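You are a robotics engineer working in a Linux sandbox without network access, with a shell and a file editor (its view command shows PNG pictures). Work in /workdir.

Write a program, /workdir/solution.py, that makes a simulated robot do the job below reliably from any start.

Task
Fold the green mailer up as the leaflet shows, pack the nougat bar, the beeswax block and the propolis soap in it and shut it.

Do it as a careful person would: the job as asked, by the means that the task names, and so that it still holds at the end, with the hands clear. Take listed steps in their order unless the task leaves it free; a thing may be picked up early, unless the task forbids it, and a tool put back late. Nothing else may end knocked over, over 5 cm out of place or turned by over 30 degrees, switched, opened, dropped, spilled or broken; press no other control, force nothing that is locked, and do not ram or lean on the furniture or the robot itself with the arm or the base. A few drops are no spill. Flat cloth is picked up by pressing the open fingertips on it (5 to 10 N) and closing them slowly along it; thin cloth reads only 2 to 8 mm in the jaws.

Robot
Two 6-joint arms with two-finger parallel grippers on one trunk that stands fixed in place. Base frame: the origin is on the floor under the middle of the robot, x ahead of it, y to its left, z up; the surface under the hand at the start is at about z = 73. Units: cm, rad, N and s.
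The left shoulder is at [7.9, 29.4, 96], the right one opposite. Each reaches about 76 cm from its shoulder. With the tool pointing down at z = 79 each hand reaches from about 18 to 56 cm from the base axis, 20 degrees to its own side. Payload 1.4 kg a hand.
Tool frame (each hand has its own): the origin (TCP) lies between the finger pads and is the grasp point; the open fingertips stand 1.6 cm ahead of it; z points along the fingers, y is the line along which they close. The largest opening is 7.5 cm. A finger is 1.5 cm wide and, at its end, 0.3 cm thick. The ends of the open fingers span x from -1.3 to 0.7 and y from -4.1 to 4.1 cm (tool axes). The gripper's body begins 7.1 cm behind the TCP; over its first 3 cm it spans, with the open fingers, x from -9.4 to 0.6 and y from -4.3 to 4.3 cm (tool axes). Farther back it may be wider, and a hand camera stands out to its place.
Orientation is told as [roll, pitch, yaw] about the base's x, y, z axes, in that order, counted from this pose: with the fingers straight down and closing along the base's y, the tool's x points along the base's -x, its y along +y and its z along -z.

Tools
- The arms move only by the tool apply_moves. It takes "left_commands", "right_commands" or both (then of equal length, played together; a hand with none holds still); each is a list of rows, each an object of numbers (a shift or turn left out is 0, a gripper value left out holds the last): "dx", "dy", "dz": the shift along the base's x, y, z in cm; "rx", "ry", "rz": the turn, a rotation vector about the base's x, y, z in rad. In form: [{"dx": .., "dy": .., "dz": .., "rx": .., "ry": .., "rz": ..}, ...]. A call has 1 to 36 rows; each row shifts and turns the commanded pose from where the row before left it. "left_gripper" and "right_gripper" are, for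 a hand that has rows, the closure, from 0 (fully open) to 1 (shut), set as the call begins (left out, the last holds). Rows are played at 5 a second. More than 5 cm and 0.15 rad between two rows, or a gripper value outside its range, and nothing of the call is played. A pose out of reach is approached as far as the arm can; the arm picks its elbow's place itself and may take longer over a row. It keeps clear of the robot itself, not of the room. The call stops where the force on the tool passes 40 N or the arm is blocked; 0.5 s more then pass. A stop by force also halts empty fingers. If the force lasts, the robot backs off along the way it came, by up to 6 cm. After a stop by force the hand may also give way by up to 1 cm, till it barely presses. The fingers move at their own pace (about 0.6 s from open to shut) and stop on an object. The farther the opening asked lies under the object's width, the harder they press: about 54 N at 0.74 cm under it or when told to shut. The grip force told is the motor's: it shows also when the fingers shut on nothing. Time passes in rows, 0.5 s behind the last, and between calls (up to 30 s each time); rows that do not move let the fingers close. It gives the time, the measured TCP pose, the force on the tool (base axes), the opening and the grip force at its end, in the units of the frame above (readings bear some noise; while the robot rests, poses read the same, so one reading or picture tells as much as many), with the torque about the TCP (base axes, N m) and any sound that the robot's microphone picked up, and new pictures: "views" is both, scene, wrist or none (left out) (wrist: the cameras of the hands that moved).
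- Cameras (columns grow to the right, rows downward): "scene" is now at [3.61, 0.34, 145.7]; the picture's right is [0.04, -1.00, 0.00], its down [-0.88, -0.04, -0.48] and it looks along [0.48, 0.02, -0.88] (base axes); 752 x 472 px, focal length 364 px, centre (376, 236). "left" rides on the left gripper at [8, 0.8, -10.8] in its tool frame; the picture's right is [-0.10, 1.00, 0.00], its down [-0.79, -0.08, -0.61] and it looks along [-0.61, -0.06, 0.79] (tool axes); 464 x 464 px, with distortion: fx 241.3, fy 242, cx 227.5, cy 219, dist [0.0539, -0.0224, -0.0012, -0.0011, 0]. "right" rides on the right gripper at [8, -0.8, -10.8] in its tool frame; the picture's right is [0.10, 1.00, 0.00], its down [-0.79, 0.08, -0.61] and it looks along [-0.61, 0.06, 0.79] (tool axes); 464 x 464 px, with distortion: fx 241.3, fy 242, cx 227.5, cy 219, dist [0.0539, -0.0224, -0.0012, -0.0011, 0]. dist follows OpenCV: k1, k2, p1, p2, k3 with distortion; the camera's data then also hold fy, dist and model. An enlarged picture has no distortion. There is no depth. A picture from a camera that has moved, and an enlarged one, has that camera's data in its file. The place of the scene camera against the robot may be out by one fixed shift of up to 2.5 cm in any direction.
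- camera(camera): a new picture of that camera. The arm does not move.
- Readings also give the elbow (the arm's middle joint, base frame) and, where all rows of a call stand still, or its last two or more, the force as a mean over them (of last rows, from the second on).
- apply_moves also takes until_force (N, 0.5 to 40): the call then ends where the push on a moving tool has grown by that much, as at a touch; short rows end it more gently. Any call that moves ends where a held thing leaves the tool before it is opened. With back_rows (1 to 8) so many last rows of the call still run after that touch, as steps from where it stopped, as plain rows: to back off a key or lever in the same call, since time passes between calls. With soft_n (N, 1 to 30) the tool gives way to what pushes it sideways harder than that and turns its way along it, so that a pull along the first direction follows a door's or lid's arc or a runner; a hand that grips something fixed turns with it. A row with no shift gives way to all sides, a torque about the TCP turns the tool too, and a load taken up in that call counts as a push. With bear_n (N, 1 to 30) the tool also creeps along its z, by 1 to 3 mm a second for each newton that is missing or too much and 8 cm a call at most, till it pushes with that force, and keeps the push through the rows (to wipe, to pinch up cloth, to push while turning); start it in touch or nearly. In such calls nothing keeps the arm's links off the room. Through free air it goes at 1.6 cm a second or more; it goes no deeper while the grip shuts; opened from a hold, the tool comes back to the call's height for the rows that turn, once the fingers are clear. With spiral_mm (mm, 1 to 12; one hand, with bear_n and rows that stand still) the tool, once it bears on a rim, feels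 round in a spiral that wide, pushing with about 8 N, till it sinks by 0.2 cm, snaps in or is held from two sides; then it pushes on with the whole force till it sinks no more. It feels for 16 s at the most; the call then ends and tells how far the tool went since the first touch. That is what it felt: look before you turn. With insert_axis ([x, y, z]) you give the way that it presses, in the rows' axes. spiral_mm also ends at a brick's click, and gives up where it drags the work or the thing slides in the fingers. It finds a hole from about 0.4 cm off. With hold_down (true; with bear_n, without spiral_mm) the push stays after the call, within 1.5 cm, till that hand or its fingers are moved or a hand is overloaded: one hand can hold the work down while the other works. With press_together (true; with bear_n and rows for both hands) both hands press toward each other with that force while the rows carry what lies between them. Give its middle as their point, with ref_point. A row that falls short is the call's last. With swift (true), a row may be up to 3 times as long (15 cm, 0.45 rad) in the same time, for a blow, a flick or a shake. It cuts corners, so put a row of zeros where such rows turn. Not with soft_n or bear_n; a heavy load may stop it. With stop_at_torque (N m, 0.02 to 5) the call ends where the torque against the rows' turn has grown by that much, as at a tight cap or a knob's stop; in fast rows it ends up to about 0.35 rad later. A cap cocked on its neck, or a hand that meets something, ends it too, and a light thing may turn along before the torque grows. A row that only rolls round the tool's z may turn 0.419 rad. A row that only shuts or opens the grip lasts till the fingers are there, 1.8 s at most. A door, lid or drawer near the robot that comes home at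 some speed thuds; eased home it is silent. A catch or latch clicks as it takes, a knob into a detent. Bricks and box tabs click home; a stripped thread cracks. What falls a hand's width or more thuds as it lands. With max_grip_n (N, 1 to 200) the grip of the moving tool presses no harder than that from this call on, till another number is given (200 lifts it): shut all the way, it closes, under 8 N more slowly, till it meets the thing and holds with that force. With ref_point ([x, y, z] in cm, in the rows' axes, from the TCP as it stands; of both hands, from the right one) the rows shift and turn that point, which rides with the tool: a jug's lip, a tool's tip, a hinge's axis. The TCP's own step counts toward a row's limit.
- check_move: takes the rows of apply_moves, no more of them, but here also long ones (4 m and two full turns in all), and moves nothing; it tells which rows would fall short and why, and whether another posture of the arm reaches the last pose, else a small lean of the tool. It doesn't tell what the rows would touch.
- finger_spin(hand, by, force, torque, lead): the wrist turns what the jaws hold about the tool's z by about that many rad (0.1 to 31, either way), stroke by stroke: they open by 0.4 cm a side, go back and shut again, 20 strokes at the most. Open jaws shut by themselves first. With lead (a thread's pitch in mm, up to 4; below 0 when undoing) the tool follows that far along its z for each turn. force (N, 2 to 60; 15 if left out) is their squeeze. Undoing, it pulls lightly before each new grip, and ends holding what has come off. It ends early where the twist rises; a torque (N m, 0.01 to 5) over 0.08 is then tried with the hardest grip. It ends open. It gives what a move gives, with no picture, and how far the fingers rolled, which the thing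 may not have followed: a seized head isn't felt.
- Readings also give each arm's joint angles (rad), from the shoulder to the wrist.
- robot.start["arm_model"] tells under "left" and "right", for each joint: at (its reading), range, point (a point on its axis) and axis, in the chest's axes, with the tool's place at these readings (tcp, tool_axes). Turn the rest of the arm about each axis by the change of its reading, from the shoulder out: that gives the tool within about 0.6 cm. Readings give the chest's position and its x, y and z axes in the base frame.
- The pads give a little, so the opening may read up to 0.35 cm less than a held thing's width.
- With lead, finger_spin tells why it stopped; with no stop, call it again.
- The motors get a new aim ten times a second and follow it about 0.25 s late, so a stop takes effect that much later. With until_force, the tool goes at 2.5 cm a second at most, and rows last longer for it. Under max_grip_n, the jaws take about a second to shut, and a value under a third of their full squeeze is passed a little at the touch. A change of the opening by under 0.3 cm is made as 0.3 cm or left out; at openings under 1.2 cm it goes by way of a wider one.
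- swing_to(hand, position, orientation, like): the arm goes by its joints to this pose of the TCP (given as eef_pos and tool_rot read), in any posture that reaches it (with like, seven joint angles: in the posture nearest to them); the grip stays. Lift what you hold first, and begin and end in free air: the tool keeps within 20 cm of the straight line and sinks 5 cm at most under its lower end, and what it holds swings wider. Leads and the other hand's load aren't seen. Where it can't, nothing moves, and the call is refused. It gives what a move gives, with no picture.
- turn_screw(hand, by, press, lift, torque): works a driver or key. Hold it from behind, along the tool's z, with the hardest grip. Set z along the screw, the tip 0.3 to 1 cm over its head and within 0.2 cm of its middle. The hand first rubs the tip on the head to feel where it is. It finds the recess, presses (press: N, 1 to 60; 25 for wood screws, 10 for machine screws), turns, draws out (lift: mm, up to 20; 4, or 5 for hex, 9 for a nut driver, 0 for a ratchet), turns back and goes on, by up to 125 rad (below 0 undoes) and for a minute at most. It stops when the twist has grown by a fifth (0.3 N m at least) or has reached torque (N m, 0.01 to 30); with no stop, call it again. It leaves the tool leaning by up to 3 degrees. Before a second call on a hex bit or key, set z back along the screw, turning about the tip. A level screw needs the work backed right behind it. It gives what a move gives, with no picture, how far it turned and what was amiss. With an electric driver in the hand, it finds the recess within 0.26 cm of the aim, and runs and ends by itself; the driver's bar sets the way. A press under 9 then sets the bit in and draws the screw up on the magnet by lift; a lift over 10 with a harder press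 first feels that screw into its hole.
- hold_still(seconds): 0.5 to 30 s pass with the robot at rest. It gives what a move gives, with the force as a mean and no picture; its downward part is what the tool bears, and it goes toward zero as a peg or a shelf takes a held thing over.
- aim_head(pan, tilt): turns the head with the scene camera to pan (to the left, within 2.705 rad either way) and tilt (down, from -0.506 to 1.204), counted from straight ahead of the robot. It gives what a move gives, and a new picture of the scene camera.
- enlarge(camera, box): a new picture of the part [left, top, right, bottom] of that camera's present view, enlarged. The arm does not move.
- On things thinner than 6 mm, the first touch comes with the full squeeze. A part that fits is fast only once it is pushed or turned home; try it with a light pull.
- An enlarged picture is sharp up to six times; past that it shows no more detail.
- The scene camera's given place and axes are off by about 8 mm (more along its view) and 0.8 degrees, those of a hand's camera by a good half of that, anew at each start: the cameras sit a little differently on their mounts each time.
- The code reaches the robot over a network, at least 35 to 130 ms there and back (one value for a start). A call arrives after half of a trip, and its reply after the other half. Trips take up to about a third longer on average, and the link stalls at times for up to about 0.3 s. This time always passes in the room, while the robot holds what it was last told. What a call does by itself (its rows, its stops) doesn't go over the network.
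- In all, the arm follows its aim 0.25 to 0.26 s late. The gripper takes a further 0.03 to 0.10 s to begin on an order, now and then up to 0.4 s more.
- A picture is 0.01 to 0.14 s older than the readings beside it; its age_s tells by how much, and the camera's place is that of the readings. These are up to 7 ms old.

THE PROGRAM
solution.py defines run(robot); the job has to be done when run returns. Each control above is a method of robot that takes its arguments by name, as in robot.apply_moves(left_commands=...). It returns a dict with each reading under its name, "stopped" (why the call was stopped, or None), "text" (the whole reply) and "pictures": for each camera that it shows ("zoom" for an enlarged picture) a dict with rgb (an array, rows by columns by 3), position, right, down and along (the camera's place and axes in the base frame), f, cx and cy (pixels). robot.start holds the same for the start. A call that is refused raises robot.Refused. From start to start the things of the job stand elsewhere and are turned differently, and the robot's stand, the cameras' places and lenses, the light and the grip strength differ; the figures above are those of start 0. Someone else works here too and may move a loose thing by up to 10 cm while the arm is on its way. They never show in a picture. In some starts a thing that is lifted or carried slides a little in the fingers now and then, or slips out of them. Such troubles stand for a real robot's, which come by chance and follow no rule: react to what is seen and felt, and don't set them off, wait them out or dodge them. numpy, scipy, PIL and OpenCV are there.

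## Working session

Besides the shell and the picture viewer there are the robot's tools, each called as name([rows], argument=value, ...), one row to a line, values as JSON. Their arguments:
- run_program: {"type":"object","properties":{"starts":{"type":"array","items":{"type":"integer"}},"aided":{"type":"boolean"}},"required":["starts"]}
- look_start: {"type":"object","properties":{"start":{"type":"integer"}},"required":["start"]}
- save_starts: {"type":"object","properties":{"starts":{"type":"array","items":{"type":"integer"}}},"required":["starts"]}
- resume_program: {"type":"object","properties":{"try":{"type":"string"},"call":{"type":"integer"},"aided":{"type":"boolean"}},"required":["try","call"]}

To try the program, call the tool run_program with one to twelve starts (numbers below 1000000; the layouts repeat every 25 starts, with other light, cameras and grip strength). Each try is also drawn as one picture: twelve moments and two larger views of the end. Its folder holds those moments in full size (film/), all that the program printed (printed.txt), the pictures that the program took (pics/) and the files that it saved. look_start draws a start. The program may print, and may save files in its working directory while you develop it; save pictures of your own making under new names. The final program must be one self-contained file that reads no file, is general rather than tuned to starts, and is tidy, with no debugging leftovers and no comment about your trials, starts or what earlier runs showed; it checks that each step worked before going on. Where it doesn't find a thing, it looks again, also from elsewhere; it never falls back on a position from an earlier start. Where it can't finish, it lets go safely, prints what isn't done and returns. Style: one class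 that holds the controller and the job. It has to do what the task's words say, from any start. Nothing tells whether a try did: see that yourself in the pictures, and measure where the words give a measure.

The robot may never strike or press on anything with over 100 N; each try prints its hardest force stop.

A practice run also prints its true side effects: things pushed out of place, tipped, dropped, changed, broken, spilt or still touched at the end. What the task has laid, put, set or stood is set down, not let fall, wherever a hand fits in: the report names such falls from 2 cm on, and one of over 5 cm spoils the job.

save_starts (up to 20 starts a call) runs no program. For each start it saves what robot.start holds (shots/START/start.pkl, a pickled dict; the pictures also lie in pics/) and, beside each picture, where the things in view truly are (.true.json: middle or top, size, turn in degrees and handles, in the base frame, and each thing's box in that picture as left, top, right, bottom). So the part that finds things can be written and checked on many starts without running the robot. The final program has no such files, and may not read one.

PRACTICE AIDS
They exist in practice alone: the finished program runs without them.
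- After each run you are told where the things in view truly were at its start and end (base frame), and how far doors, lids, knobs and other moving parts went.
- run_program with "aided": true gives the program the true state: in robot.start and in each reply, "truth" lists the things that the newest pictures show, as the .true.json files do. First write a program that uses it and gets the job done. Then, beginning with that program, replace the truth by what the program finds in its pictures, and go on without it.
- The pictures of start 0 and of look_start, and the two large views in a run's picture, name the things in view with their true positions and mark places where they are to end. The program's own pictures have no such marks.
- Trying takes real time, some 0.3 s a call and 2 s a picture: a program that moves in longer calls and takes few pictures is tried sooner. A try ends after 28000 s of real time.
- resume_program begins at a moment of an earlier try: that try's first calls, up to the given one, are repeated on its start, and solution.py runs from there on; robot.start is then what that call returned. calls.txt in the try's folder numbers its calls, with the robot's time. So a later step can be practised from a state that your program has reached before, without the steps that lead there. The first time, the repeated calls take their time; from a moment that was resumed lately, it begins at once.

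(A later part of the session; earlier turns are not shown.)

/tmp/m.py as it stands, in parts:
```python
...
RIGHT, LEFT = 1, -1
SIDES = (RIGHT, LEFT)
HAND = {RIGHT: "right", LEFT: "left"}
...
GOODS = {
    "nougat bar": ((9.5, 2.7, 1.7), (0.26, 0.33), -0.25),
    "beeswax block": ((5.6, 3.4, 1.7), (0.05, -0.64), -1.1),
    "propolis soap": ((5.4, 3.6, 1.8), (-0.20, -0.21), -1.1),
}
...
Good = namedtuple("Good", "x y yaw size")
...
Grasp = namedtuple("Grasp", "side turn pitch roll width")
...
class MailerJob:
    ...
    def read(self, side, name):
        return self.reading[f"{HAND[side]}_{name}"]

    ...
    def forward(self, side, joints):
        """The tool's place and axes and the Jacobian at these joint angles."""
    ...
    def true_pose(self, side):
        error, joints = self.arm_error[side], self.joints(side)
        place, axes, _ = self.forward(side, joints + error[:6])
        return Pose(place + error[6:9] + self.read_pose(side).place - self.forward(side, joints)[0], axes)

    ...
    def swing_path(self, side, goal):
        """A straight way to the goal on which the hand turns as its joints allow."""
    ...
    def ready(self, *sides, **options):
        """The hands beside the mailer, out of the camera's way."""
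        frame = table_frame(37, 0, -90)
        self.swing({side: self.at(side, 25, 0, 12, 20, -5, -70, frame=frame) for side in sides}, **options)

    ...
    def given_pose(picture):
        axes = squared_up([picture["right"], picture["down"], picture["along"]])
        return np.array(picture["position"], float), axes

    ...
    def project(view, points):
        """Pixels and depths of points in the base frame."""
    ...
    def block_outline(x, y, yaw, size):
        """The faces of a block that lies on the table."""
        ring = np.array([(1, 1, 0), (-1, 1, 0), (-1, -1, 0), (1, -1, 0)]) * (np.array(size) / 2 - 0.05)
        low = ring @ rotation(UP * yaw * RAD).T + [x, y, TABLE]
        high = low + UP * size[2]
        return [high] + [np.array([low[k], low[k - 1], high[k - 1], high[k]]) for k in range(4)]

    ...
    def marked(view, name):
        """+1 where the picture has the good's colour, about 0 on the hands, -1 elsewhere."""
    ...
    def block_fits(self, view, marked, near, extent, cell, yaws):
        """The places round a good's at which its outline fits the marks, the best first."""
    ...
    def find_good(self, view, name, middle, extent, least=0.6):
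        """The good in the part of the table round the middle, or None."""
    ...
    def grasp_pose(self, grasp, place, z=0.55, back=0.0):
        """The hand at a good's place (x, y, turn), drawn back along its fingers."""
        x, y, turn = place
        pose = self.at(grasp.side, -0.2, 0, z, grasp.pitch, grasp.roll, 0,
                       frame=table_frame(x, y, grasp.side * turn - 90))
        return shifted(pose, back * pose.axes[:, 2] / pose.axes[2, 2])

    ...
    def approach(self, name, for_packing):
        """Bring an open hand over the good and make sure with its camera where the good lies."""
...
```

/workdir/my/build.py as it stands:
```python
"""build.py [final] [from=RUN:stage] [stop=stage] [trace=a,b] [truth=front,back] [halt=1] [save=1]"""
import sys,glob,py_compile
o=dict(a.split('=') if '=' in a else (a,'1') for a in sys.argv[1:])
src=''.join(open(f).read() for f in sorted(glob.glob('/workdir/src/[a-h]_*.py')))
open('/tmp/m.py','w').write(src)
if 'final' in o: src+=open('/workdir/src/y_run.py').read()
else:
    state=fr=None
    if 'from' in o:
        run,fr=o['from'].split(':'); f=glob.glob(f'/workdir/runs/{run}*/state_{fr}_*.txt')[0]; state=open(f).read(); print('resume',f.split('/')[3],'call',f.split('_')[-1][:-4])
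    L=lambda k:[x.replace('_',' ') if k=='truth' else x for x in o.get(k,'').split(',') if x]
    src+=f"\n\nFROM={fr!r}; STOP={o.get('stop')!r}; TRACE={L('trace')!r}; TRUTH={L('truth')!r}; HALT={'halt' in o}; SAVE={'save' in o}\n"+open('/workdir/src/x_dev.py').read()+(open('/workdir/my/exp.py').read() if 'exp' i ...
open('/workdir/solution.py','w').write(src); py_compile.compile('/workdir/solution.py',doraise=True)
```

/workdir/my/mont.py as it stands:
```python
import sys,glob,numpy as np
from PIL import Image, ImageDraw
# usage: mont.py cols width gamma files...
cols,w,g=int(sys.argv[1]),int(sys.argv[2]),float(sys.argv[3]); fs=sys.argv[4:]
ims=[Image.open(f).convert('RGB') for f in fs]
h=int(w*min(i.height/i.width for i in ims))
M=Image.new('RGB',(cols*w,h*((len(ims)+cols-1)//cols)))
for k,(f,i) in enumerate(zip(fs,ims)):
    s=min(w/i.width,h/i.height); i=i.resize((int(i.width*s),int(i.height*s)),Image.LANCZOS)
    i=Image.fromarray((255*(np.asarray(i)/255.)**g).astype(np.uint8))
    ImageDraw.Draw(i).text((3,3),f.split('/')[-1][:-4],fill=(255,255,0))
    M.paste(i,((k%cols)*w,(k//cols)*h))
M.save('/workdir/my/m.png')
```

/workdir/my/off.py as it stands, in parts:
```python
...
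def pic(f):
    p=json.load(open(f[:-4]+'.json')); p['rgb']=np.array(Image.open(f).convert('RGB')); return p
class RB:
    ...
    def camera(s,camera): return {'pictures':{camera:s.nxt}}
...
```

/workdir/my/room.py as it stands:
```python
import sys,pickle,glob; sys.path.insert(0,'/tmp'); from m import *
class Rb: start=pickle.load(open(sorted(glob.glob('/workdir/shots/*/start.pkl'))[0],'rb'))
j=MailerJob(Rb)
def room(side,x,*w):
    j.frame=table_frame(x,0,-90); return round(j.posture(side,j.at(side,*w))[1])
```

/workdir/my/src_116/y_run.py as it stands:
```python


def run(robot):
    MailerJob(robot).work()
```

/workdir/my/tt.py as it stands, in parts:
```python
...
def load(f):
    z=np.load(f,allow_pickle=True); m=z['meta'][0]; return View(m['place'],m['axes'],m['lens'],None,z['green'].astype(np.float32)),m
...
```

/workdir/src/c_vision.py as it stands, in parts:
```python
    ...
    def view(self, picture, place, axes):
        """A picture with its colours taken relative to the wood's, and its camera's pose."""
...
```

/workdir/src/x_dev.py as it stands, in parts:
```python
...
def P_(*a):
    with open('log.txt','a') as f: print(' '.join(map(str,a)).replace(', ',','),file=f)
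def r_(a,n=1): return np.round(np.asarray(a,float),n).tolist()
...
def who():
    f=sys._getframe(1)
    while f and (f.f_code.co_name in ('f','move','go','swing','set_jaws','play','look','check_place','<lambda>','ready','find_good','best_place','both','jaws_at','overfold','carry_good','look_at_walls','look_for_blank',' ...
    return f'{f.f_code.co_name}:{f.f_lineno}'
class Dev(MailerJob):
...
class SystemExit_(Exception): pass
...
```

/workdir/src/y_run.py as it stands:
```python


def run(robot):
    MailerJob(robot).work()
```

View /workdir/my/m.png

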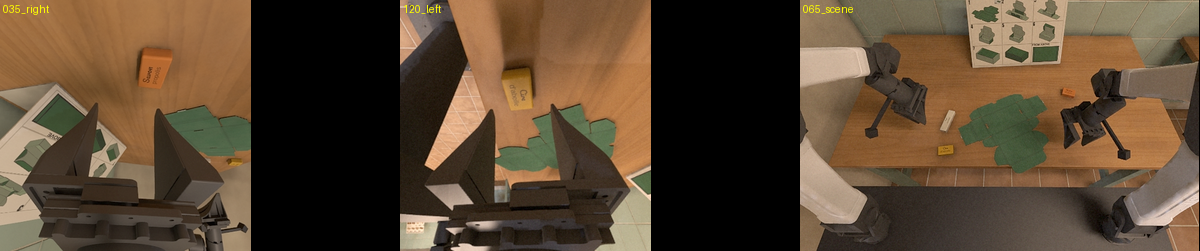

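```bash
cd /workdir && sed -n 1,13p src/c_vision.py; cat my/off.py | head -20; cat > /tmp/t.py <<'EOF'
exec(open('/workdir/my/room.py').read())
import json
from PIL import Image
for f,(x,y) in (('035_right',(287,100)),('120_left',(218,145))):
    rgb=np.array(Image.open(f'/workdir/runs/135_start104/pics/{f}.png').convert('RGB')); J=json.load(open(f'/workdir/runs/135_start104/pics/{f}.json'))
    v=j.view({'rgb':rgb,**J},np.zeros(3),np.eye(3))
    print(f,rgb[y-3:y+4,x-3:x+4].mean((0,1)).round(),v.colour[y-3:y+4,x-3:x+4].mean((0,1)).round(2),'wood',rgb[y-3:y+4,x+60:x+67].mean((0,1)).round(),v.colour[y-3:y+4,x+60:x+67].mean((0,1)).round(2),list(J))
EOF
python /tmp/t.py; for r in runs/135*; do echo $r $(grep -c "approach.*None" $r/log.txt) $(grep -c "G.*approach" $r/log.txt); done
```

```text
    # ---------------------------------------------------------------- cameras

    def view(self, picture, place, axes):
        """A picture with its colours taken relative to the wood's, and its camera's pose."""
        rgb = cv2.GaussianBlur(picture["rgb"].astype(np.float32), (0, 0), 0.7) + 6
        colour = np.dstack([np.log(rgb[..., 1] / rgb[..., 0]), np.log(rgb[..., 2] / rgb[..., 1]),
                            np.log(rgb.mean(2))])
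        woody = (colour[..., 0] < -0.25) & (colour[..., 1] < -0.3)
        colour -= np.median(colour[woody], 0) if woody.mean() > 0.05 else np.float32([-0.4, -0.56, 4.6])
        lens = {key: value for key, value in picture.items() if key in ("f", "fy", "cx", "cy", "dist")}
        return View(place, axes, lens, colour, colour[..., 0] / CARD_COLOUR)

    @staticmethod
import sys,json,pickle,glob,numpy as np
sys.path.insert(0,'/tmp'); from m import *
from PIL import Image
def pic(f):
    p=json.load(open(f[:-4]+'.json')); p['rgb']=np.array(Image.open(f).convert('RGB')); return p
class RB:
    start=pickle.load(open(glob.glob('/workdir/shots/*/start.pkl')[0],'rb')); nxt=None
    def camera(s,camera): return {'pictures':{camera:s.nxt}}
    def enlarge(s,camera,box): return {'pictures':{'zoom':s.nxt}}
def job(run):
    rb=RB(); j=MailerJob(rb); fs=sorted(glob.glob(f'/workdir/runs/{run}/pics/*_scene.png')); rb.nxt=pic(fs[1]); j.find_mailer(); j.note_backdrop(); return j,rb
def zoom(run,call):
    calls=[int(l.split()[0]) for l in open(f'/workdir/runs/{run}/calls.txt') if 'enlarge' in l]; fs=sorted(glob.glob(f'/workdir/runs/{run}/pics/*_zoom.png'))
    return fs[calls[-len(fs):].index(call)]
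035_right [132.  61.  20.] [-0.29 -0.34 -0.17] wood [134.  84.  46.] [-0.01  0.04  0.02] ['position', 'right', 'down', 'along', 'f', 'cx', 'cy', 'fy', 'dist', 'model', 'age_s']
120_left [129.  82.  24.] [-0.01 -0.62 -0.02] wood [139.  88.  51.] [-0.01 -0.02  0.14] ['position', 'right', 'down', 'along', 'f', 'cx', 'cy', 'fy', 'dist', 'model', 'age_s']
runs/135_start101 3 9
runs/135_start102 0 3
runs/135_start104 6 8
runs/135_start106 1 7
runs/135_start110 0 7
runs/135_start120 0 4
```

```bash
cd /workdir && cat > /tmp/t.py <<'EOF'
exec(open('/workdir/my/off.py').read())
j=MailerJob(RB()); ims=[]
for f,name,xy in (('104/pics/035_right','propolis soap',(59.9,-30.6)),('104/pics/120_left','beeswax block',(32.3,19.5))):
    p=pic(f'/workdir/runs/135_start{f}.png'); v=j.view(p,*j.given_pose(p)); m=j.marked(v,name)
    g=j.find_good(v,name,xy,(28,28),0); 
    fit=next(j.block_fits(v,m,g,(0.8,0.8),0.08,np.arange(-4,5))); print(g,fit.share,v.place)
    im=p['rgb'].copy(); im[m>0]=(im[m>0]*.5+[0,0,127]).astype(np.uint8)
    for face in j.block_outline(*g): cv2.polylines(im,[j.project(v,face)[0].astype(np.int32)],True,(255,255,255),1)
    ims.append(im[20:300,100:380])
Image.fromarray(np.hstack(ims)).resize((840,420)).save('/workdir/my/m.png')
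EOF
python /tmp/t.py
```

```text
Good(x=np.float64(55.02), y=np.float64(-33.800000000000004), yaw=np.int64(90), size=(5.4, 3.6, 1.8)) 0.26747102 [ 56.4  -44.01  85.29]
Good(x=np.float64(35.18999999999999), y=np.float64(33.96000000000001), yaw=np.int64(173), size=(5.6, 3.4, 1.7)) 1.6203141e-16 [31.45 30.7  87.7 ]
```

View /workdir/my/m.png

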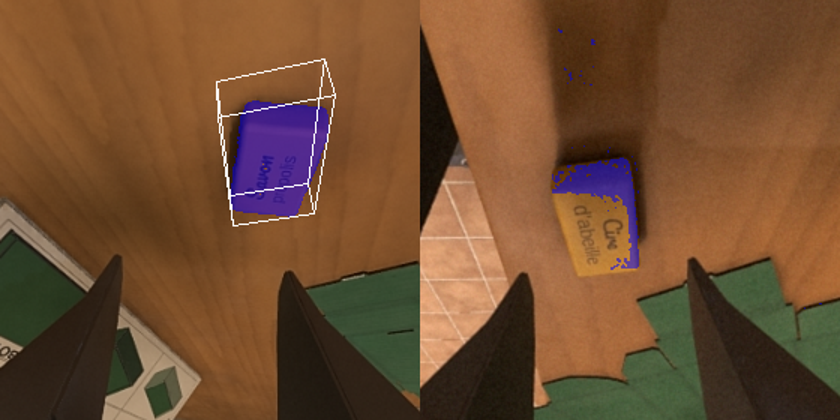

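```bash
cd /workdir && cat > /tmp/t.py <<'EOF'
exec(open('/workdir/my/off.py').read())
j=MailerJob(RB())
p=pic('/workdir/runs/135_start104/pics/120_left.png'); v=j.view(p,*j.given_pose(p))
for x,y in ((215,135),(200,160),(205,175),(212,195),(232,185),(260,185),(180,150),(215,100),(175,100),(240,215)):
    print((x,y),p['rgb'][y-2:y+3,x-2:x+3].mean((0,1)).round(),v.colour[y-2:y+3,x-2:x+3].mean((0,1)).round(2))
EOF
python /tmp/t.py; grep -H "approach.*None" runs/1[0-3]*/log.txt | sed 's/runs.//; s/.log.txt//' | awk '{print $1,$2,$4}' | tr '\n' ';'
cat > my/exp.py <<'EOF'
_m=Dev.move
def move(self,paths,*a,**k):
    try: _m(self,paths,*a,**k)
    finally:
        for d in paths: P_(self.robot.n,who(),HAND[d],r_(self.read(d,'joint angles'),2),r_(self.true_pose(d).place),r_(self.aim[d].place),r_(self.read(d,'contact_force'),0),self.read(d,'width'))
Dev.move=move
_c=Dev.choose_grasp
def choose_grasp(self,*a):
    g=_c(self,*a); P_(g,r_(np.array(self.arms[RIGHT]['range']),2)); return g
Dev.choose_grasp=choose_grasp
EOF
python my/build.py from=135_start104:clear_table halt exp stop=lay_sideways
```

```text
(215, 135) [92. 52.  6.] [-0.11 -1.1  -0.43]
(200, 160) [167. 113.  57.] [ 0.05 -0.15  0.31]
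(205, 175) [170. 117.  60.] [ 0.06 -0.13  0.34]
(212, 195) [182. 125.  63.] [ 0.06 -0.16  0.4 ]
(232, 185) [173. 117.  53.] [ 0.04 -0.24  0.34]
(260, 185) [153.  96.  56.] [-0.03 -0.    0.23]
(180, 150) [145.  95.  63.] [0.01 0.11 0.22]
(215, 100) [87. 53. 28.] [-0.03 -0.06 -0.32]
(175, 100) [162. 104.  65.] [-0.    0.04  0.3 ]
(240, 215) [161. 101.  59.] [-0.03 -0.01  0.27]
103_start105: G64 pro;103_start105: G78 pro;114_start105: G64 pro;114_start105: G79 pro;114_start112: G31 bee;114_start112: G37 bee;115_start112: G31 bee;115_start112: G37 bee;135_start101: G31 bee;135_start101: G37 bee;135_start101: G43 bee;135_start104: G31 pro;135_start104: G37 pro;135_start104: G58 pro;135_start104: G64 pro;135_start104: G101 bee;135_start104: G107 bee;135_start106: G366 nou;resume 135_start104 call 25
```

resume_program(try="135_start104", call=25, aided=true)

```text
start 104: the program ran to its end; ended at 50 s after 19 calls; force stops 0; side effects: parcel soap is still touched; picture: runs/143_start104/film.png
truly, at the start (base frame, cm): green mailer middle [45.9, -2.7, 73.1], turned 117.0 degrees; nougat bar middle [44.2, 19.8, 73.8], turned -15.0 degrees; green mailer inside top [45.5, -2.9, 73.3], turned 117.0 degrees; beeswax block middle [31.6, 18.8, 73.8], turned -82.0 degrees; propolis soap middle [59.1, -31.2, 73.9], turned -105.0 degrees; green mailer left lid wing middle [37.4, -17.0, 73.1], turned to 0.0 degrees (shut 90.0, open 0.0); green mailer lid middle [33.4, -9.0, 73.1], turned to -0.0 degrees (shut 90.0, open 0.0); green mailer left back ear middle [44.2, -14.7, 73.1], turned to 0.0 degrees (shut 90.0, open 0.0); green mailer tuck flap middle [27.6, -11.9, 73.1], turned to -0.0 degrees (shut 90.0, open 0.0); green mailer back wall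 middle [39.5, -5.9, 73.1], turned to -0.0 degrees (shut 90.0, open 0.0); green mailer right inner wall middle [38.6, 11.7, 73.1], turned to 0.0 degrees (shut 90.0, open 0.0); green mailer right back ear middle [35.2, 3.1, 73.1], turned to 0.0 degrees (shut 90.0, open 0.0); green mailer left outer wall middle [50.7, -12.3, 73.1], turned to -0.0 degrees (shut 90.0, open 0.0); green mailer right wall top middle [39.8, 9.3, 73.1], turned to -0.0 degrees (shut 90.0, open 0.0); green mailer right lid wing middle [29.4, -1.1, 73.1], turned to 0.0 degrees (shut 90.0, open 0.0); green mailer left wall top middle [51.9, -14.8, 73.1], turned to -0.0 degrees (shut 90.0, open 0.0)
truly, at the end (base frame, cm): green mailer middle [45.9, -2.7, 73.1], turned 117.0 degrees; nougat bar middle [44.2, 19.8, 73.8], turned -15.0 degrees; green mailer inside top [45.5, -2.9, 73.3], turned 117.0 degrees; beeswax block middle [31.6, 18.8, 73.8], turned -82.0 degrees; propolis soap middle [34.1, -35.6, 75.1], turned -165.0 degrees; green mailer right inner wall middle [38.6, 11.7, 73.1], turned to 0.0 degrees (shut 90.0, open 0.0); green mailer left lid wing middle [37.4, -17.0, 73.1], turned to 0.0 degrees (shut 90.0, open 0.0); green mailer right wall top middle [39.8, 9.3, 73.1], turned to -0.0 degrees (shut 90.0, open 0.0); green mailer right outer wall middle [41.0, 6.9, 73.1], turned to -0.0 degrees (shut 90.0, open 0.0); green mailer right front ear middle [47.5, 9.3, 73.1], turned to -0.0 degrees (shut 90.0, open 0.0); green mailer left back ear middle [44.2, -14.7, 73.1], turned to 0.0 degrees (shut 90.0, open 0.0); green mailer tuck flap middle [27.6, -11.9, 73.1], turned to -0.0 degrees (shut 90.0, open 0.0); green mailer right back ear middle [35.2, 3.1, 73.1], turned to 0.0 degrees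 (shut 90.0, open 0.0); green mailer lid middle [33.4, -9.0, 73.1], turned to -0.0 degrees (shut 90.0, open 0.0); green mailer left inner wall middle [53.1, -17.1, 73.1], turned to -0.0 degrees (shut 90.0, open 0.0); green mailer left wall top middle [51.9, -14.8, 73.1], turned to -0.0 degrees (shut 90.0, open 0.0)
truly, parts that move: green mailer left lid wing turns from 90 (shut) to 0 (open) degrees: 0 at the start, 0 to 0 on the way, 0 at the end; green mailer lid turns from 90 (shut) to 0 (open) degrees: -0 at the start, -0 to -0 on the way, -0 at the end; green mailer left back ear turns from 90 (shut) to 0 (open) degrees: 0 at the start, 0 to 0 on the way, 0 at the end; green mailer tuck flap turns from 90 (shut) to 0 (open) degrees: -0 at the start, -0 to -0 on the way, -0 at the end; green mailer back wall turns from 90 (shut) to 0 (open) degrees: -0 at the start, -0 to -0 on the way, -0 at the end; green mailer right inner wall turns from 90 (shut) to 0 (open) degrees: 0 at the start, 0 to 0 on the way, 0 at the end; green mailer right back ear turns from 90 (shut) to 0 (open) degrees: 0 at the start, 0 to 0 on the way, 0 at the end; green mailer left outer wall turns from 90 (shut) to 0 (open) degrees: -0 at the start, -0 to -0 on the way, -0 at the end
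trying again: a move was stopped (stopped in row 10 (right hand): the arm was blocked (hand on something outside); the commanded pose is now the measured one)
```

```bash
cd /workdir && cat runs/143_start104/log.txt | tr -d "'" | sed 's/np.float64//g' | cut -c1-250; ls runs/143_start104/pics | tail -4
```

```text
== clear_table call 25 t 0
 G26 locate_good:860 nou [44.9,20.4,166.0]  d[0.7,0.6,1.0] 
 G27 locate_good:860 bee [32.3,19.5,99.0]  d[0.7,0.7,1.0] 
 G28 locate_good:860 pro [60.0,-30.7,70.0]  d[0.9,0.5,-5.0] 
Grasp(side=1,turn=(-20.0),pitch=25,roll=0,width=3.6) [[-2.58,3.02],[-1.54,2.06],[0.0,0.0],[0.03,3.05],[-1.54,1.54],[0.03,3.11],[-2.06,2.06]]
30 approach:922 right [-0.1,1.35,0.0,0.43,1.35,1.15,-1.38] [59.0,-32.7,78.7] [59.2,-32.8,79.2] [7.0,-1.0,-3.0] 6.21
 G31 approach:924 pro None  [59.1,-31.2,73.9] 
32 approach:931 right [-0.14,1.3,0.0,0.28,1.51,1.15,-1.41] [58.8,-34.8,84.9] [58.4,-35.0,84.2] [-2.0,0.0,2.0] 6.21
33 approach:932 right [0.0,0.36,0.0,1.88,0.87,1.23,-0.38] [37.3,-25.5,86.5] [37.0,-25.6,86.7] [-1.0,-0.0,-2.0] 6.21
 G34 locate_good:860 pro [60.0,-30.8,75.0]  d[0.9,0.4,0.0] 
Grasp(side=1,turn=(-15.0),pitch=35,roll=0,width=3.6) [[-2.58,3.02],[-1.54,2.06],[0.0,0.0],[0.03,3.05],[-1.54,1.54],[0.03,3.11],[-2.06,2.06]]
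36 approach:922 right [-0.18,1.39,0.0,0.37,1.42,0.97,-1.55] [58.9,-34.1,78.9] [59.1,-34.2,79.1] [5.0,-1.0,-2.0] 6.21
 G37 approach:924 pro None  [59.1,-31.2,73.9] 
39 take:940 right [-0.13,1.4,0.0,0.51,1.22,0.97,-1.49] [60.0,-31.4,75.3] [59.8,-31.5,75.1] [-5.0,0.0,1.0] 6.21
40 take:941 right [-0.13,1.41,0.0,0.48,1.24,0.97,-1.48] [59.9,-31.4,75.1] [59.8,-31.5,75.1] [4.0,-1.0,-1.0] 3.59
41 take:945 right [-0.16,1.39,0.0,0.42,1.34,0.97,-1.52] [59.4,-32.9,77.5] [59.4,-33.1,77.6] [-5.0,1.0,1.0] 3.59
  STOP 42 park:1010 stopped in row 10 (right hand): the arm was blocked (hand on something outside); the commanded pose is now the measured one []
42 park:1010 right [-0.32,0.33,0.0,2.46,-0.16,1.22,-0.58] [38.9,-37.4,78.1] [38.9,-37.4,78.1] [-1.0,2.0,0.0] 3.59
 LET GO 42 Failure(a move was stopped (stopped in row 10 (right hand): the arm was blocked (hand on something outside); the commanded pose is now the measured one))
d[0.6,0.4,-0.1]
END 43 50.1 5
L=-0 T=-0 Lbe=0 Lt=-0 Li=-0 Lw=0 Rfe=-0 Rbe=0 Ro=-0 Rt=-0 Ri=0
051_zoom.json
051_zoom.png
052_scene.json
052_scene.png
```

```bash
cd /workdir && d=runs/143_start104; ls $d/film | tail -2; python my/mont.py 2 600 0.9 $d/pics/052_scene.png $d/film/$(ls $d/film | tail -1); grep " cal " runs/135_start104/log.txt | cut -c1-150; sed -n '419,479p' src/c_vision.py
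```

```text
10_50s.png
11_50s.png
 cal 13 0.8s [-0.2,-0.4,0.1,-3.7,-0.4,4.1] [-0.9,-0.4,0.2,-0.9,-0.4,-1.3] touch []
 cal 11 1.9s [-0.2,-0.7,0.6,-4.0,-0.4,4.2] [-0.8,-0.9,0.6,-0.8,-0.3,-1.3] touch [0.09,0.07,0.04,0.12,0.09,0.14]
    def solve_errors(self):
        """Fit the arms' and cameras' errors and the blank's places to all sightings."""
        arm_spread = [0.06] * 6 + [0.8] * 3 + [0.35] * 3 + [0.008] * 3
        spread = np.array(2 * arm_spread + [1.2] * 3 + [0.012] * 3)
        first_places = np.ravel([place for place, _ in self.sightings])

        def misses(values):
            errors = {RIGHT: values[:15], LEFT: values[15:30]}
            parts = []
            for place, (_, sightings) in zip(values[36:].reshape(-1, 3), self.sightings):
                origin, axes = table_frame(*place)
                for camera, given, seen_place, seen_axes, weights in sightings:
                    if camera == "scene":
                        pose = self.scene_camera(given, values[30:36])
                    else:
                        pose = self.hand_camera(camera, given, errors[camera])
                    parts.append(weights @ np.r_[pose[0] - origin - axes @ seen_place,
                                                 rotation_vector(pose[1] @ (axes @ seen_axes).T)])
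            heights = []
            for side, joints in self.touches:
                place, axes, _ = self.forward(side, joints + errors[side][:6])
                heights.append((place + errors[side][6:9] + axes @ [0.15, 0, FINGERTIP])[2] - TABLE - 0.08)
            return np.r_[np.concatenate(parts), np.divide(heights, 0.06), values[:36] / spread]

        start = np.r_[self.arm_error[RIGHT], self.arm_error[LEFT], self.scene_error, first_places]
        scale = np.r_[spread, np.ones(len(first_places))]
        values = least_squares(misses, start, x_scale=scale, max_nfev=6).x
        values = least_squares(misses, values, x_scale=scale, loss="soft_l1", f_scale=3, max_nfev=8).x
        self.arm_error = {RIGHT: values[:15], LEFT: values[15:30]}
        self.scene_error = values[30:36]
        self.box.update(zip(PLACE, values[-3:]))
        self.update_frame()
        self.overview = self.overview._replace(
            **dict(zip(("place", "axes"), self.scene_camera(self.scene_given, self.scene_error))))
        for side in SIDES:
            self.aim[side] = self.true_pose(side)

    def calibrate(self, stations):
        """Take pictures of the flat blank with all cameras and fit the errors of arms and cameras."""
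        for _ in range(3):
            self.look()
            before = np.array([self.box[key] for key in PLACE])
            view = self.mailer_view()
            sightings = self.sighting("scene", self.scene_given, view, (6, 3, 2))
            x, y, _ = self.point(0, 5, 0, table_frame(*before))
            frame = table_frame(np.clip(x, 37, 43), np.clip(y, -6, 6), -90)
            for station in stations:
                self.swing({side: self.at(side, *station, frame=frame) for side in SIDES}, jaws=0)
                for side in SIDES:
                    view, given = self.hand_view(side)
                    sightings += self.sighting(side, given, self.roughly_aligned(view), (20, 12, 6, 3))
            self.ready(*SIDES)
            self.look()
            lay_still = np.abs(wrap(before - [self.box[key] for key in ("x", "y", "yaw")])).max() < 0.7
            cameras = [sighting[0] for sighting in sightings]
            if lay_still and "scene" in cameras and min(map(cameras.count, SIDES)) >= len(stations) - 2:
                self.sightings.append((before, sightings))
                self.solve_errors()
                return
        raise Failure("the hand cameras do not make out the blank")
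```

View /workdir/my/m.png

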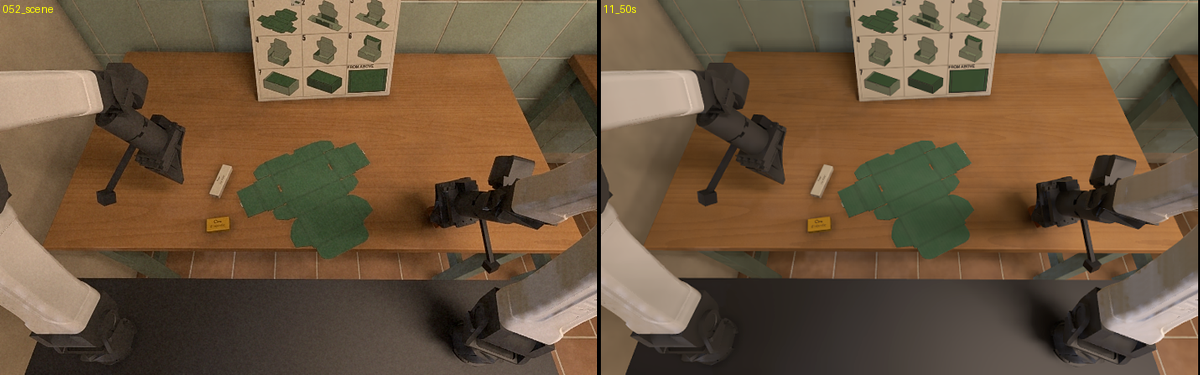

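```bash
cd /workdir && cat > /tmp/t.py <<'EOF'
exec(open('/workdir/my/off.py').read())
import base64,zlib
j=MailerJob(RB())
n,st=pickle.loads(zlib.decompress(base64.b64decode(open(glob.glob('/workdir/runs/135_start104/state_clear_table*')[0]).read())))
j.arms={s:st['arms0']['arm_model'][HAND[s]] for s in SIDES}; j.tool_axes=st['tool_axes']; j.chest=st['chest']; e=st['arm_error'][RIGHT]; print(e.round(3), st['scene_error'].round(3))
p=pic('/workdir/runs/143_start104/pics/052_scene.png'); v=j.view(p,*j.given_pose(p))
q=np.array([-0.32,0.33,2.46,-0.16,1.22,-0.58]); pl,ax,_=j.forward(RIGHT,q+e[:6]); pl+=e[6:9]; print(pl,ax.round(2))
im=cv2.resize(p['rgb'][170:370,500:752],None,fx=3,fy=3,interpolation=cv2.INTER_CUBIC); im=(255*(im/255.)**.6).astype(np.uint8)
for c,pt in (((255,0,0),pl+ax@[0,0,1.8]),((0,255,0),pl+ax@[8,-.8,-10.8]),((0,0,255),np.array([34.1,-35.6,75.1])),((255,255,0),pl+ax@[-9.4,0,-7.1]),((0,255,255),pl+ax@[0,0,-18])):
    x,y=j.project(v,pt)[0]; cv2.circle(im,(int((x-500)*3),int((y-170)*3)),5,c,2); print(pt.round(1))
b=pic('/workdir/runs/135_start104/pics/042_right.png')['rgb']
Image.fromarray(np.hstack([im,cv2.resize(b,(600,600))])).resize((1017,450)).save('/workdir/my/m.png')
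EOF
python /tmp/t.py
```

```text
[-0.004 -0.007  0.001 -0.065 -0.007  0.071 -0.854  0.005  0.036 -0.086
 -0.229  0.48   0.011  0.004  0.003] [ 1.683e+00 -2.850e-01 -2.916e+00 -5.000e-03 -1.000e-03  6.000e-03]
[ 39.00992901 -37.35358437  78.30132395] [[-0.75 -0.28  0.6 ]
 [-0.23  0.96  0.17]
 [-0.62 -0.01 -0.78]]
[ 40.1 -37.1  76.9]
[ 26.8 -41.8  81.8]
[ 34.1 -35.6  75.1]
[ 41.8 -36.4  89.7]
[ 28.2 -40.4  92.4]
```

View /workdir/my/m.png

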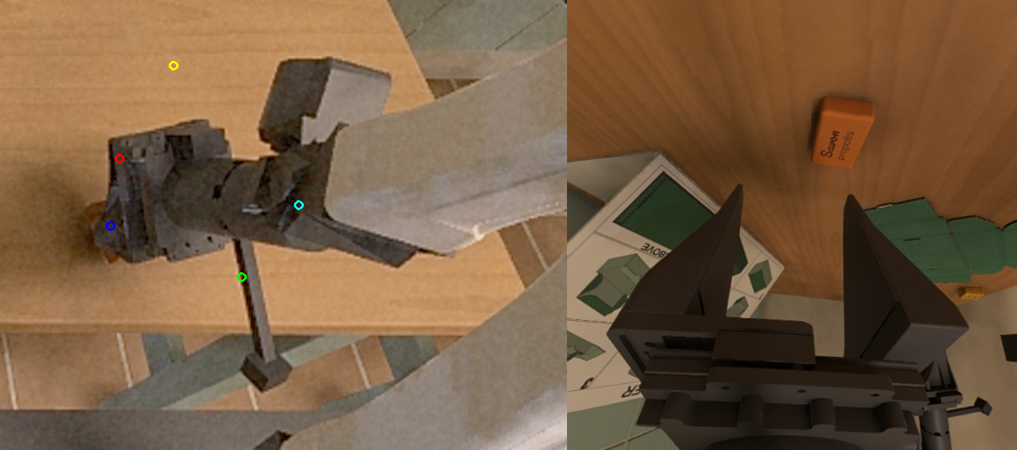

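```bash
cd /workdir && cat > my/exp.py <<'EOF'
def show(self,tag):
    r=self.robot.camera(camera='right'); t=self.robot.tr['propolis soap']; p=self.true_pose(RIGHT); pic=r['pictures']['right']
    P_(tag,self.robot.n,r_(r['right_joint angles'],2),'read',r_(r['right_eef_pos']),'tip',r_(p.place+p.axes@[.15,0,1.8]),'soap',t['centre'],t['yaw'],t['tilt'],'propolis soap' in self.robot.fresh,r_(r['right_contact_force'],0),r['right_width'])
_t=Dev.take
def take(self,name,grasp):
    show(self,'pre'); _t(self,name,grasp); show(self,'lifted')
def carry_good(self,name,grasp,path,step=3.0):
    for p in path:
        try: self.move({RIGHT:p},step=step,carrying=True)
        finally: show(self,'way')
    raise SystemExit_()
Dev.take=take; Dev.carry_good=carry_good
EOF
python my/build.py from=135_start104:clear_table halt exp stop=lay_sideways
```

```text
resume 135_start104 call 25
```

resume_program(try="135_start104", call=25, aided=true)

```text
start 104: the program ran to its end; ended at 40 s after 15 calls; force stops 0; side effects: none; picture: runs/144_start104/film.png
truly, at the start (base frame, cm): green mailer middle [45.9, -2.7, 73.1], turned 117.0 degrees; nougat bar middle [44.2, 19.8, 73.8], turned -15.0 degrees; green mailer inside top [45.5, -2.9, 73.3], turned 117.0 degrees; beeswax block middle [31.6, 18.8, 73.8], turned -82.0 degrees; propolis soap middle [59.1, -31.2, 73.9], turned -105.0 degrees; green mailer left lid wing middle [37.4, -17.0, 73.1], turned to 0.0 degrees (shut 90.0, open 0.0); green mailer lid middle [33.4, -9.0, 73.1], turned to -0.0 degrees (shut 90.0, open 0.0); green mailer left back ear middle [44.2, -14.7, 73.1], turned to 0.0 degrees (shut 90.0, open 0.0); green mailer tuck flap middle [27.6, -11.9, 73.1], turned to -0.0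 degrees (shut 90.0, open 0.0); green mailer back wall middle [39.5, -5.9, 73.1], turned to -0.0 degrees (shut 90.0, open 0.0); green mailer right inner wall middle [38.6, 11.7, 73.1], turned to 0.0 degrees (shut 90.0, open 0.0); green mailer right back ear middle [35.2, 3.1, 73.1], turned to 0.0 degrees (shut 90.0, open 0.0); green mailer left outer wall middle [50.7, -12.3, 73.1], turned to -0.0 degrees (shut 90.0, open 0.0); green mailer right wall top middle [39.8, 9.3, 73.1], turned to -0.0 degrees (shut 90.0, open 0.0); green mailer right lid wing middle [29.4, -1.1, 73.1], turned to 0.0 degrees (shut 90.0, open 0.0); green mailer left wall top middle [51.9, -14.8, 73.1], turned to -0.0 degrees (shut 90.0, open 0.0)
truly, at the end (base frame, cm): green mailer middle [45.9, -2.7, 73.1], turned 117.0 degrees; nougat bar middle [44.2, 19.8, 73.8], turned -15.0 degrees; green mailer inside top [45.5, -2.9, 73.3], turned 117.0 degrees; beeswax block middle [31.6, 18.8, 73.8], turned -82.0 degrees; propolis soap middle [59.1, -31.2, 73.9], turned -105.0 degrees; green mailer left inner wall middle [53.1, -17.1, 73.1], turned to -0.0 degrees (shut 90.0, open 0.0); green mailer left wall top middle [51.9, -14.8, 73.1], turned to -0.0 degrees (shut 90.0, open 0.0); green mailer right inner wall middle [38.6, 11.7, 73.1], turned to 0.0 degrees (shut 90.0, open 0.0); green mailer left outer wall middle [50.7, -12.3, 73.1], turned to -0.0 degrees (shut 90.0, open 0.0); green mailer right wall top middle [39.8, 9.3, 73.1], turned to -0.0 degrees (shut 90.0, open 0.0); green mailer left back ear middle [44.2, -14.7, 73.1], turned to 0.0 degrees (shut 90.0, open 0.0); green mailer left front ear middle [56.5, -8.5, 73.1], turned to -0.0 degrees (shut 90.0, open 0.0); green mailer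 right outer wall middle [41.0, 6.9, 73.1], turned to -0.0 degrees (shut 90.0, open 0.0); green mailer right front ear middle [47.5, 9.3, 73.1], turned to -0.0 degrees (shut 90.0, open 0.0); green mailer left lid wing middle [37.4, -17.0, 73.1], turned to 0.0 degrees (shut 90.0, open 0.0); green mailer right back ear middle [35.2, 3.1, 73.1], turned to 0.0 degrees (shut 90.0, open 0.0)
truly, parts that move: green mailer left lid wing turns from 90 (shut) to 0 (open) degrees: 0 at the start, 0 to 0 on the way, 0 at the end; green mailer lid turns from 90 (shut) to 0 (open) degrees: -0 at the start, -0 to -0 on the way, -0 at the end; green mailer left back ear turns from 90 (shut) to 0 (open) degrees: 0 at the start, 0 to 0 on the way, 0 at the end; green mailer tuck flap turns from 90 (shut) to 0 (open) degrees: -0 at the start, -0 to -0 on the way, -0 at the end; green mailer back wall turns from 90 (shut) to 0 (open) degrees: -0 at the start, -0 to -0 on the way, -0 at the end; green mailer right inner wall turns from 90 (shut) to 0 (open) degrees: 0 at the start, 0 to 0 on the way, 0 at the end; green mailer right back ear turns from 90 (shut) to 0 (open) degrees: 0 at the start, 0 to 0 on the way, 0 at the end; green mailer left outer wall turns from 90 (shut) to 0 (open) degrees: -0 at the start, -0 to -0 on the way, -0 at the end
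```

```bash
cd /workdir && tail -n +5 runs/144_start104/log.txt | tr -d "'" | sed 's/np.float64//g' | cut -c1-200; d=runs/144_start104; python my/mont.py 4 280 0.9 $(ls $d/pics/*right.png | tail -n +2| head -8)
```

```text
 G31 approach:924 pro None  [59.1,-31.2,73.9] 
 G34 locate_good:860 pro [60.0,-30.8,77.0]  d[0.9,0.3,2.0] 
 G37 approach:924 pro [58.2,-30.9,73.0]  d[-0.9,0.3,-2.0] 
^^^^^^^^^^^^^^^^^^^^^^^^^^^^^^^^^^^^^^^^^^^^^^^^^^^^^
  File "solution.py",line 1811,in repeat
    step()
    ~~~~^^
  File "solution.py",line 1026,in <lambda>
    self.repeat(lambda: self.park(name),lambda: well_placed(name),lambda: self.locate_good(name),tries=5)
                        ~~~~~~~~~^^^^^^
  File "solution.py",line 1009,in park
    self.take(name,grasp)
    ~~~~~~~~~^^^^^^^^^^^^^
  File "solution.py",line 1975,in take
    show(self,pre); _t(self,name,grasp); show(self,lifted)
    ~~~~^^^^^^^^^^^^
  File "solution.py",line 1972,in show
    P_(tag,self.robot.n,r_(r[right_joint angles],2),read,r_(r[right_eef_pos]),tip,r_(p.place+p.axes@[.15,0,1.8]),soap,t[centre],t[yaw],t[tilt],propolis soap in self.robot.fresh,r_(r[right_contact_forc
                           ~^^^^^^^^^^^^^^^^^^^^^^
KeyError: right_joint angles

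END 39 38.5 5
Lfe=-0 Lbe=0 Lo=-0 Lt=-0 Li=-0 Lw=0 Rfe=-0 Rbe=0 Ro=-0 Rt=-0 Ri=0
```

View /workdir/my/m.png

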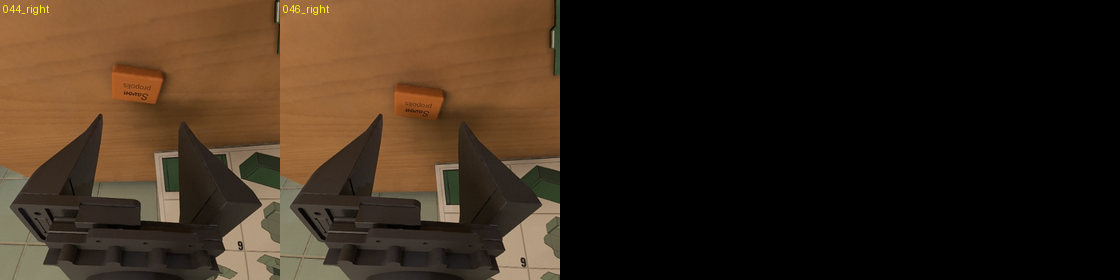

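```bash
cd /workdir && d=runs/144_start104; for f in 044 046; do python -c "
import json;j=json.load(open('$d/pics/${f}_right.json'));print(j['position'],j['along'],j['age_s'])"; done; tail -6 $d/calls.txt; cat > my/exp.py <<'EOF'
def show(self,tag):
    r=self.robot.camera(camera='right'); t=self.robot.tr['propolis soap']; pic=r['pictures']['right']
    v=self.view(pic,*self.given_pose(pic)); m=(self.marked(v,'propolis soap')>0).astype(np.uint8); n,_,st,c=cv2.connectedComponentsWithStats(m); k=1+st[1:,4].argmax()
    P_(tag,self.robot.n,self.robot.t,r_(pic['position']),r_(pic['along'],2),'blob',r_(c[k],0),st[k,4],'pred',r_(self.project(v,np.array(t['centre']))[0],0))
def hand_view(self,side):
    P_(r_(self.read(side,'joint angles'),2),r_(self.read(side,'eef_pos')),r_(self.sent[side].place))
    for i in range(4): show(self,i)
    for i in range(3):
        self.reading=self.robot.hold_still(seconds=.5); P_(r_(self.read(side,'joint angles'),2),r_(self.read(side,'eef_pos'))); show(self,i)
    raise SystemExit_()
Dev.hand_view=hand_view
EOF
python my/build.py from=135_start104:clear_table halt exp stop=lay_sideways
```

```text
[48.25, -29.56, 88.29] [0.7507, -0.0787, -0.6559] 0.02
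[48.17, -29.59, 88.2] [0.7474, -0.0789, -0.6597] 0.027
35 35.9 s check_move
36 38.5 s apply_moves
37 38.5 s camera
38 39.2 s check_move
39 39.3 s camera
40 39.4 s camera
resume 135_start104 call 25
```

resume_program(try="135_start104", call=25, aided=true)

```text
start 104: the program ran to its end; ended at 35 s after 16 calls; force stops 0; side effects: none; picture: runs/145_start104/film.png
truly, at the start (base frame, cm): green mailer middle [45.9, -2.7, 73.1], turned 117.0 degrees; nougat bar middle [44.2, 19.8, 73.8], turned -15.0 degrees; green mailer inside top [45.5, -2.9, 73.3], turned 117.0 degrees; beeswax block middle [31.6, 18.8, 73.8], turned -82.0 degrees; propolis soap middle [59.1, -31.2, 73.9], turned -105.0 degrees; green mailer left lid wing middle [37.4, -17.0, 73.1], turned to 0.0 degrees (shut 90.0, open 0.0); green mailer lid middle [33.4, -9.0, 73.1], turned to -0.0 degrees (shut 90.0, open 0.0); green mailer left back ear middle [44.2, -14.7, 73.1], turned to 0.0 degrees (shut 90.0, open 0.0); green mailer tuck flap middle [27.6, -11.9, 73.1], turned to -0.0 degrees (shut 90.0, open 0.0); green mailer back wall middle [39.5, -5.9, 73.1], turned to -0.0 degrees (shut 90.0, open 0.0); green mailer right inner wall middle [38.6, 11.7, 73.1], turned to 0.0 degrees (shut 90.0, open 0.0); green mailer right back ear middle [35.2, 3.1, 73.1], turned to 0.0 degrees (shut 90.0, open 0.0); green mailer left outer wall middle [50.7, -12.3, 73.1], turned to -0.0 degrees (shut 90.0, open 0.0); green mailer right wall top middle [39.8, 9.3, 73.1], turned to -0.0 degrees (shut 90.0, open 0.0); green mailer right lid wing middle [29.4, -1.1, 73.1], turned to 0.0 degrees (shut 90.0, open 0.0); green mailer left wall top middle [51.9, -14.8, 73.1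], turned to -0.0 degrees (shut 90.0, open 0.0)
truly, at the end (base frame, cm): green mailer middle [45.9, -2.7, 73.1], turned 117.0 degrees; nougat bar middle [44.2, 19.8, 73.8], turned -15.0 degrees; green mailer inside top [45.5, -2.9, 73.3], turned 117.0 degrees; beeswax block middle [31.6, 18.8, 73.8], turned -82.0 degrees; propolis soap middle [59.1, -31.2, 73.9], turned -105.0 degrees; green mailer left inner wall middle [53.1, -17.1, 73.1], turned to -0.0 degrees (shut 90.0, open 0.0); green mailer right inner wall middle [38.6, 11.7, 73.1], turned to 0.0 degrees (shut 90.0, open 0.0); green mailer left wall top middle [51.9, -14.8, 73.1], turned to -0.0 degrees (shut 90.0, open 0.0); green mailer right wall top middle [39.8, 9.3, 73.1], turned to -0.0 degrees (shut 90.0, open 0.0); green mailer left outer wall middle [50.7, -12.3, 73.1], turned to -0.0 degrees (shut 90.0, open 0.0); green mailer left back ear middle [44.2, -14.7, 73.1], turned to 0.0 degrees (shut 90.0, open 0.0); green mailer right outer wall middle [41.0, 6.9, 73.1], turned to -0.0 degrees (shut 90.0, open 0.0); green mailer right front ear middle [47.5, 9.3, 73.1], turned to -0.0 degrees (shut 90.0, open 0.0); green mailer left front ear middle [56.5, -8.5, 73.1], turned to -0.0 degrees (shut 90.0, open 0.0); green mailer left lid wing middle [37.4, -17.0, 73.1], turned to 0.0 degrees (shut 90.0, open 0.0); green mailer right back ear middle [35.2, 3.1, 73.1], turned to 0.0 degrees (shut 90.0, open 0.0)
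truly, parts that move: green mailer left lid wing turns from 90 (shut) to 0 (open) degrees: 0 at the start, 0 to 0 on the way, 0 at the end; green mailer lid turns from 90 (shut) to 0 (open) degrees: -0 at the start, -0 to -0 on the way, -0 at the end; green mailer left back ear turns from 90 (shut) to 0 (open) degrees: 0 at the start, 0 to 0 on the way, 0 at the end; green mailer tuck flap turns from 90 (shut) to 0 (open) degrees: -0 at the start, -0 to -0 on the way, -0 at the end; green mailer back wall turns from 90 (shut) to 0 (open) degrees: -0 at the start, -0 to -0 on the way, -0 at the end; green mailer right inner wall turns from 90 (shut) to 0 (open) degrees: 0 at the start, 0 to 0 on the way, 0 at the end; green mailer right back ear turns from 90 (shut) to 0 (open) degrees: 0 at the start, 0 to 0 on the way, 0 at the end; green mailer left outer wall turns from 90 (shut) to 0 (open) degrees: -0 at the start, -0 to -0 on the way, -0 at the end
```

```bash
cd /workdir && tail -n +5 runs/145_start104/log.txt | tr -d "'" | sed 's/np.float64//g' | cut -c1-200
```

```text
[-0.1,1.35,0.0,0.43,1.35,1.15,-1.38] [58.4,-32.5,78.1] [58.7,-32.6,78.8]
0 31 31.0 [56.3,-44.0,84.7] [0.15,0.87,-0.48] blob [277.0,133.0] 4003 pred [217.0,171.0]
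1 32 31.0 [56.3,-44.0,85.0] [0.15,0.87,-0.48] blob [279.0,129.0] 4048 pred [218.0,168.0]
2 33 31.0 [56.3,-44.0,85.1] [0.15,0.87,-0.48] blob [284.0,125.0] 4029 pred [219.0,167.0]
3 34 31.0 [56.3,-44.0,85.1] [0.15,0.87,-0.48] blob [287.0,122.0] 4069 pred [219.0,167.0]
[-0.1,1.34,0.0,0.43,1.34,1.15,-1.38] [58.8,-32.4,78.7]
0 36 32.5 [56.6,-44.0,85.3] [0.16,0.87,-0.47] blob [260.0,141.0] 3936 pred [225.0,163.0]
[-0.1,1.34,0.0,0.44,1.34,1.15,-1.38] [58.7,-32.4,78.6]
1 38 33.6 [56.5,-44.0,85.2] [0.16,0.87,-0.47] blob [217.0,169.0] 3834 pred [224.0,165.0]
[-0.1,1.34,0.0,0.44,1.34,1.15,-1.38] [58.7,-32.4,78.6]
2 40 34.8 [56.5,-44.0,85.2] [0.16,0.87,-0.47] blob [217.0,169.0] 3817 pred [224.0,165.0]
END 40 34.8 5
Lfe=-0 Lbe=0 Lo=-0 Lt=-0 Li=-0 Lw=0 Rfe=-0 Rbe=0 Ro=-0 Rt=-0 Ri=0
```

```bash
cd /workdir && cat > my/exp.py <<'EOF'
def ring(self,tag,n=12):
    o=[]; t0=self.robot.t; zs=[]
    for i in range(n):
        r=self.robot.camera(camera='right'); pic=r['pictures']['right']
        v=self.view(pic,*self.given_pose(pic)); m=(self.marked(v,'propolis soap')>0).astype(np.uint8); _,_,st,c=cv2.connectedComponentsWithStats(m); k=1+st[1:,4].argmax()
        o.append(np.round(c[k]-self.project(v,np.array([59.1,-31.2,73.9]))[0]).astype(int).tolist()); zs.append(round(pic['position'][2],1)); time.sleep(.02 if i<8 else .5)
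    self.reading=self.robot.hold_still(seconds=1.5)
    P_(tag,round(self.reading['t']-t0-1.5,1),o,zs)
def lock(self):
    good=Good(59.9,-30.6,70,GOODS['propolis soap'][0]); grasp=Grasp(1,-20,25,0,3.6); place=(59.9,-30.6,-20)
    for step,tail in ((4,0),(4,1),(2,0)):
        self.ready(RIGHT); self.reading=self.robot.hold_still(seconds=2)
        path=self.swing_path(RIGHT,self.grasp_pose(grasp,place,back=8))+[self.grasp_pose(grasp,place,back=4)]
        if tail: self.move({RIGHT:path[:-1]},step=step,jaws=6.2); self.move({RIGHT:path[-1]},step=1)
        else: self.move({RIGHT:path},step=step,jaws=6.2)
        ring(self,(step,tail))
    raise SystemExit_()
def clear_table(self): lock(self)
Dev.clear_table=clear_table
EOF
python my/build.py from=135_start104:clear_table halt exp stop=lay_sideways
```

```text
resume 135_start104 call 25
```

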